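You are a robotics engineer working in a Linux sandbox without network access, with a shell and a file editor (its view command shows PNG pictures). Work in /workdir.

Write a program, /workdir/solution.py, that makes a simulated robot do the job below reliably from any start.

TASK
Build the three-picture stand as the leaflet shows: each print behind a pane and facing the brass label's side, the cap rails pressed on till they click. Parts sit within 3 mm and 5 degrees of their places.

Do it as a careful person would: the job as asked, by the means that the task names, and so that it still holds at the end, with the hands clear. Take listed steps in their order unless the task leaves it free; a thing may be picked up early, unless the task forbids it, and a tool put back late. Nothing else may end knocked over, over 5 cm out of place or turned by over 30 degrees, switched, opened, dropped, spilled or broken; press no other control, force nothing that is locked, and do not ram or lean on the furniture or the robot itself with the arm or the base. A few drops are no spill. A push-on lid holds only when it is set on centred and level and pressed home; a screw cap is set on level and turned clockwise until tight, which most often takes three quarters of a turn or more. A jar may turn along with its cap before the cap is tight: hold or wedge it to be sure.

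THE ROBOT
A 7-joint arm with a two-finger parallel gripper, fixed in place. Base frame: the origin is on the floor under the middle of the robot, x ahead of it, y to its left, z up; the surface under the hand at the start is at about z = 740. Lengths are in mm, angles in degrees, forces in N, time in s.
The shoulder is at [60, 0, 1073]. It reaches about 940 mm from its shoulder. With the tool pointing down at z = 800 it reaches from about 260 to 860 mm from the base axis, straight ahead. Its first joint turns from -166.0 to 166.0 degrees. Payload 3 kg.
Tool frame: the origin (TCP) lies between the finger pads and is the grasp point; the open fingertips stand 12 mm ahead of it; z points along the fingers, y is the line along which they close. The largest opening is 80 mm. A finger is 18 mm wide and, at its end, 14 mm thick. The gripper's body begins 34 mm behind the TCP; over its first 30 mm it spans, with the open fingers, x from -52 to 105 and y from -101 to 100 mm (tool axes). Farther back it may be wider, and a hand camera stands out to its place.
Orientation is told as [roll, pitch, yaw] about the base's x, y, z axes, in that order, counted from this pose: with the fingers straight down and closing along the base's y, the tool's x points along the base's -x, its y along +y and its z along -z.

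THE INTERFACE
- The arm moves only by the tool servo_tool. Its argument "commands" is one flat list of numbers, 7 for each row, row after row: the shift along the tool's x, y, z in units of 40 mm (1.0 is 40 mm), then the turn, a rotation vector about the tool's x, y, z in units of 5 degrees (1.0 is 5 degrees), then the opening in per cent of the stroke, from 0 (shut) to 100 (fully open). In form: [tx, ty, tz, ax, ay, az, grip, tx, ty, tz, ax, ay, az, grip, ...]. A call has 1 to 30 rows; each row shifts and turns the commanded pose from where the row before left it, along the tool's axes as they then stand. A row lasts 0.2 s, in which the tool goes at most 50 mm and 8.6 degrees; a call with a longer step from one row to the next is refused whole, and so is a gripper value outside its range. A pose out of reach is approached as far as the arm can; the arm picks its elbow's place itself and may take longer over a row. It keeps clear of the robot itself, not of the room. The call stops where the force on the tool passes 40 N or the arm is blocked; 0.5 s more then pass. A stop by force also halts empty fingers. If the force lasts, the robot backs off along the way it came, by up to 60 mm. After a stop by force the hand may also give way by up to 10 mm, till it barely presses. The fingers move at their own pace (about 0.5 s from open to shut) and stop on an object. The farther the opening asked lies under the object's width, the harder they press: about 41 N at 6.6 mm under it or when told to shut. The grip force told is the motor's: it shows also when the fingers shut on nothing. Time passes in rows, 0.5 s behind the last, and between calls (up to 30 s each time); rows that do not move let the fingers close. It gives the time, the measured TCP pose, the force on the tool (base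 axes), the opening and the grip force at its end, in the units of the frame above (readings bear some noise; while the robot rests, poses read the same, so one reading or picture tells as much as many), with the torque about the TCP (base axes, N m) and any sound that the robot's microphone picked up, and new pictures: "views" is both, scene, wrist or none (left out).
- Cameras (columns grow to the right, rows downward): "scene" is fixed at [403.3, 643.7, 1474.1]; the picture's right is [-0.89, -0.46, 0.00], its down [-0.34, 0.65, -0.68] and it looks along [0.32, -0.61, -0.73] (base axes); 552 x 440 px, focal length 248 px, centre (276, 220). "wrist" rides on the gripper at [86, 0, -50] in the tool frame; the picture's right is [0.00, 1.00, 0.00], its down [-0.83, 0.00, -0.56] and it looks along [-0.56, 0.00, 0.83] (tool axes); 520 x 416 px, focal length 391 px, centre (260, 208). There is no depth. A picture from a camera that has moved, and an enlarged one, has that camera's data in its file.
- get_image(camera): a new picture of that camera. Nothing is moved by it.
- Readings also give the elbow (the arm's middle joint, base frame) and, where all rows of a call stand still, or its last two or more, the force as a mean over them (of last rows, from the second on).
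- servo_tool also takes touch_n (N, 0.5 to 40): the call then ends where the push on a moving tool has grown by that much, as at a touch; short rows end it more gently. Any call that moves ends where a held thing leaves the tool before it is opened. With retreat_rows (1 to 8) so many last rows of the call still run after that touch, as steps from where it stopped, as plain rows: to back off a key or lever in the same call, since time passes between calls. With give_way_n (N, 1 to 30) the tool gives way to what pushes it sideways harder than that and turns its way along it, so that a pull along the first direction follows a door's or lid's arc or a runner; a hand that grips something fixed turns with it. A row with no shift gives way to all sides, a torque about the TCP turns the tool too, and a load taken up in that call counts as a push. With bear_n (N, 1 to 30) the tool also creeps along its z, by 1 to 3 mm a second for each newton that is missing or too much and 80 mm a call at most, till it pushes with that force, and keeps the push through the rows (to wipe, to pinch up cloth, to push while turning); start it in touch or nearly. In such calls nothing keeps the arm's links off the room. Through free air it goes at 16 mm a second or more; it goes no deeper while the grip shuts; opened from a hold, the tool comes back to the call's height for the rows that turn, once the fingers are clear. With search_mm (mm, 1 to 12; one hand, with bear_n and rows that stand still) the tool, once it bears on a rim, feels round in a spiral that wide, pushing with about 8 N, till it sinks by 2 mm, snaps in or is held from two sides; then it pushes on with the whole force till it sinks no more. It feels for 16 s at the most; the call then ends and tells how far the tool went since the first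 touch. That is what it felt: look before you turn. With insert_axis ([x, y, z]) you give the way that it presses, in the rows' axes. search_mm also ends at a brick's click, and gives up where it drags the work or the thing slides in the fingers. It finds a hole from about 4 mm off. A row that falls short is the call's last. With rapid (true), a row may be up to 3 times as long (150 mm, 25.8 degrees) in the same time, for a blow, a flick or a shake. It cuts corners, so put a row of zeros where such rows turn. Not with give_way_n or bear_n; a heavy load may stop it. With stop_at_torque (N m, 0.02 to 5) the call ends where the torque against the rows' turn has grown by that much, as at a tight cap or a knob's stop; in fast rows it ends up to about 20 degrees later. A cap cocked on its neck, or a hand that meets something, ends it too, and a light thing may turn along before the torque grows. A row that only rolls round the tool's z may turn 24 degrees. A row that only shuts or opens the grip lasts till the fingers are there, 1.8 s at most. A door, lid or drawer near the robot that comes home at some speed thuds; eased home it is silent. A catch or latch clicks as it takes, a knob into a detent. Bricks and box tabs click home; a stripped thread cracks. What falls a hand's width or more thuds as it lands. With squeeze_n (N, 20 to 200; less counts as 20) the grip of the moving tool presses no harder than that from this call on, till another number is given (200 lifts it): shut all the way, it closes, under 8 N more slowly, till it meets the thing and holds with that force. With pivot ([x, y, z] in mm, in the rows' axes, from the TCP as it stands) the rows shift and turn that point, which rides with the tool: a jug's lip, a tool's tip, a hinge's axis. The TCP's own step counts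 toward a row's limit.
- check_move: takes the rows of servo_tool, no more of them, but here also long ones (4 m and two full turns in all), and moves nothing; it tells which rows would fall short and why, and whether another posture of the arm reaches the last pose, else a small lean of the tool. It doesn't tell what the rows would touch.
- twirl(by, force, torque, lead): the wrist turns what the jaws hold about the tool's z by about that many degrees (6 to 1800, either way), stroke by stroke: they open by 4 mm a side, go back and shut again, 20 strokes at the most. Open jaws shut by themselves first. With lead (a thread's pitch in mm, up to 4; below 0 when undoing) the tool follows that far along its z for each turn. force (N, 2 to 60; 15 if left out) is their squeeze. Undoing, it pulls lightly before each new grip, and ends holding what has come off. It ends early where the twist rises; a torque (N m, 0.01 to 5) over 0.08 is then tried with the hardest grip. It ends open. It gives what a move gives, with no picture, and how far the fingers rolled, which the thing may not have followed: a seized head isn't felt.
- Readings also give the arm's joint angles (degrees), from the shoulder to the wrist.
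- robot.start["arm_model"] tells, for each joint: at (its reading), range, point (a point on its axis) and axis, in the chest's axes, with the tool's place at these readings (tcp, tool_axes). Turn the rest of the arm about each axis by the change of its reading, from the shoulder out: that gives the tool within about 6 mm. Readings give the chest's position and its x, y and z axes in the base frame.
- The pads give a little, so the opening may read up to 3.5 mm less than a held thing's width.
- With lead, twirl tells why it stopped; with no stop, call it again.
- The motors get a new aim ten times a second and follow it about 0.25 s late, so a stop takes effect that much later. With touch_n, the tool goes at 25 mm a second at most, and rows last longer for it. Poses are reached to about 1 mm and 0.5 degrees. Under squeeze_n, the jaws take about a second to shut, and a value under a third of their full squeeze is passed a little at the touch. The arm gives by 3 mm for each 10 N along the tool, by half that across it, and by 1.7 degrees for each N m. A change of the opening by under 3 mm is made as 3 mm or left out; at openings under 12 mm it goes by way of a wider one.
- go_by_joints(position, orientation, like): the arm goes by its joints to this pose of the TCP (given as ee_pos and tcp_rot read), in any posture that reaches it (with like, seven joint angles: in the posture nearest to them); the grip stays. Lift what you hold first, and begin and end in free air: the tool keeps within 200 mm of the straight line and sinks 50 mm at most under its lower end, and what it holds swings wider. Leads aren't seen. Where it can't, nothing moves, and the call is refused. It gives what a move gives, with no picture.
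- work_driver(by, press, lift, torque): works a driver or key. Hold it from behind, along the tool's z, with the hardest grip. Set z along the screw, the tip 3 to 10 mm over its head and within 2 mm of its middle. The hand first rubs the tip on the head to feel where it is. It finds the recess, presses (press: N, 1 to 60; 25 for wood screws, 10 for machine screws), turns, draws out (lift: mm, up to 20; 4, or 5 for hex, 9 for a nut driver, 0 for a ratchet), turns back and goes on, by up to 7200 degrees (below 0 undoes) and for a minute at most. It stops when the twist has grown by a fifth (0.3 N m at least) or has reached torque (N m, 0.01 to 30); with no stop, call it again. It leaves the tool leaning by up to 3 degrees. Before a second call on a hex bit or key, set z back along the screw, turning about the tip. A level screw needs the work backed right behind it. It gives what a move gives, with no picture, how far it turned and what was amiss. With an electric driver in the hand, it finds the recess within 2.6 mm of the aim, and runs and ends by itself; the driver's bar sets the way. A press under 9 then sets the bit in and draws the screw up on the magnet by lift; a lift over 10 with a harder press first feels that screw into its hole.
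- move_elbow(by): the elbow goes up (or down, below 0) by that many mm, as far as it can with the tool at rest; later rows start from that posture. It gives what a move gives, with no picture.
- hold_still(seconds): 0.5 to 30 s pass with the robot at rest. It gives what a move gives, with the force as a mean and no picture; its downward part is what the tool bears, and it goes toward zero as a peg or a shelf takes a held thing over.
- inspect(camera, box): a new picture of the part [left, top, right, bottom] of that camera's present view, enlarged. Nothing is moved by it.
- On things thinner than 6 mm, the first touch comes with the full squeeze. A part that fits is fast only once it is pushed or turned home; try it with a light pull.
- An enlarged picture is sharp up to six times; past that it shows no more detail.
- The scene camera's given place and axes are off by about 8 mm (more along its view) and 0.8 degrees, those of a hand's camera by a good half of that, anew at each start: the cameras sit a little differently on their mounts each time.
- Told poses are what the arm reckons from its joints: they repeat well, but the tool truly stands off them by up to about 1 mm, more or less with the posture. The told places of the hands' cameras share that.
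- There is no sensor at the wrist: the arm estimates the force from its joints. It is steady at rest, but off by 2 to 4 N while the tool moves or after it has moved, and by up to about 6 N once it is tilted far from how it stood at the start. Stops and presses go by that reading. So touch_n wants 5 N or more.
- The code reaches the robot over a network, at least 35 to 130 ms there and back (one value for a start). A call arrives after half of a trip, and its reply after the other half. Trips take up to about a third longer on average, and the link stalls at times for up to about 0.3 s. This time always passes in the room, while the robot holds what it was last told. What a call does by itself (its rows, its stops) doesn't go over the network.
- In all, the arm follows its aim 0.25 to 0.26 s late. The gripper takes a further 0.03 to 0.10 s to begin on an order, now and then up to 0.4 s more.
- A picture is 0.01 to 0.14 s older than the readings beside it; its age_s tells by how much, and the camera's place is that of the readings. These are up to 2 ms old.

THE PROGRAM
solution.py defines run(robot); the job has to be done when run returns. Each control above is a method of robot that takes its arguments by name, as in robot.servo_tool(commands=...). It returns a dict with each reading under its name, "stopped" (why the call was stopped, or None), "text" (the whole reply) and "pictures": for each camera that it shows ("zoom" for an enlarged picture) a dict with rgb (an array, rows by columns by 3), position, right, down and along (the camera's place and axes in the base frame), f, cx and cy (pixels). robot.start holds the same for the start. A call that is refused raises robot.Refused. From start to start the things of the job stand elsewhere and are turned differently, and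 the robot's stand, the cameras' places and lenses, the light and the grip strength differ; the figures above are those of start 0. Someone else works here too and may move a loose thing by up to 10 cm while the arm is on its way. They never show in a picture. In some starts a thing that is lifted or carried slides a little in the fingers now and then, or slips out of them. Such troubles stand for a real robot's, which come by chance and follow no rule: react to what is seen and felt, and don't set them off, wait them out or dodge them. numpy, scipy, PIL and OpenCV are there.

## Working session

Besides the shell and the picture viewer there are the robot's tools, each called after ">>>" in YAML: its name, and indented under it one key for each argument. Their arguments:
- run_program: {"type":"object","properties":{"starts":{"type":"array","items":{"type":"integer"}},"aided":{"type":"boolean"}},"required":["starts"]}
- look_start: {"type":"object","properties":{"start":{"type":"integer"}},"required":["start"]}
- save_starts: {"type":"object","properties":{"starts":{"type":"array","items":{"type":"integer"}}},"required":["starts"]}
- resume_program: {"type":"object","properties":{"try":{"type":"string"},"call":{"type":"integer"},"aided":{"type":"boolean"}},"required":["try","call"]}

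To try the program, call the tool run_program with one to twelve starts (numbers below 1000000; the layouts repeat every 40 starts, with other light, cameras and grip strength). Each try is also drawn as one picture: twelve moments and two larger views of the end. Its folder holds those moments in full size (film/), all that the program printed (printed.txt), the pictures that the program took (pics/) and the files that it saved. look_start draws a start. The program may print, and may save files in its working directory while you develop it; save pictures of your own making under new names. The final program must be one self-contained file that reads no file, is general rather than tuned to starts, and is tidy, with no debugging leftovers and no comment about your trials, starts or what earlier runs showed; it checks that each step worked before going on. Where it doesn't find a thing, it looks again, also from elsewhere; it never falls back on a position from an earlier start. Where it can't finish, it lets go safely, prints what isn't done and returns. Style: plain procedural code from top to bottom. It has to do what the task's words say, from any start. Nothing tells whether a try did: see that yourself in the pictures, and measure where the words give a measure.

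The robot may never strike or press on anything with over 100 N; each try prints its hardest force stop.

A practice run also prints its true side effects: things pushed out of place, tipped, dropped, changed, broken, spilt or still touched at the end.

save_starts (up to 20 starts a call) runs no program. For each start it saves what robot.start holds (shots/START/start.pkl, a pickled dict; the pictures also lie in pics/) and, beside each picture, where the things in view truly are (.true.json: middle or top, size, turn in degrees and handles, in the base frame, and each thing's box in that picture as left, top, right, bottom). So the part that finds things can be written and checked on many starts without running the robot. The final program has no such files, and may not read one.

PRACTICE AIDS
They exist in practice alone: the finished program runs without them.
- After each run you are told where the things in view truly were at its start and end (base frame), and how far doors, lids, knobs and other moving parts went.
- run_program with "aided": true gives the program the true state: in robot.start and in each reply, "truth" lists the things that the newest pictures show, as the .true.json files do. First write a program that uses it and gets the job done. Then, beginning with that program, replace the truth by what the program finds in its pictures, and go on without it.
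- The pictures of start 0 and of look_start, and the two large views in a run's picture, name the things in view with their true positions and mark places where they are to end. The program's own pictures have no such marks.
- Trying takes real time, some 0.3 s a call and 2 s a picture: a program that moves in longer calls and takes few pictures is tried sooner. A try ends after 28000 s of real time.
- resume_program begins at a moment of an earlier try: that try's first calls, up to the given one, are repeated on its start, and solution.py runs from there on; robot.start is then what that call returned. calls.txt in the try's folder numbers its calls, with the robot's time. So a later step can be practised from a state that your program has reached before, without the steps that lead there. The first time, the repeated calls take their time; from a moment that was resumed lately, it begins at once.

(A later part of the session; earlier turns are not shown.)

```bash
cd /workdir && cmp solution.py good_v7.py && echo same && wc -l solution.py && python3 -m py_compile solution.py && echo compiles && grep -nE "open\(|pickle|truth|imread|imwrite|\.save\(|np\.load" solution.py | head
```

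```text
same
1077 solution.py
compiles
```

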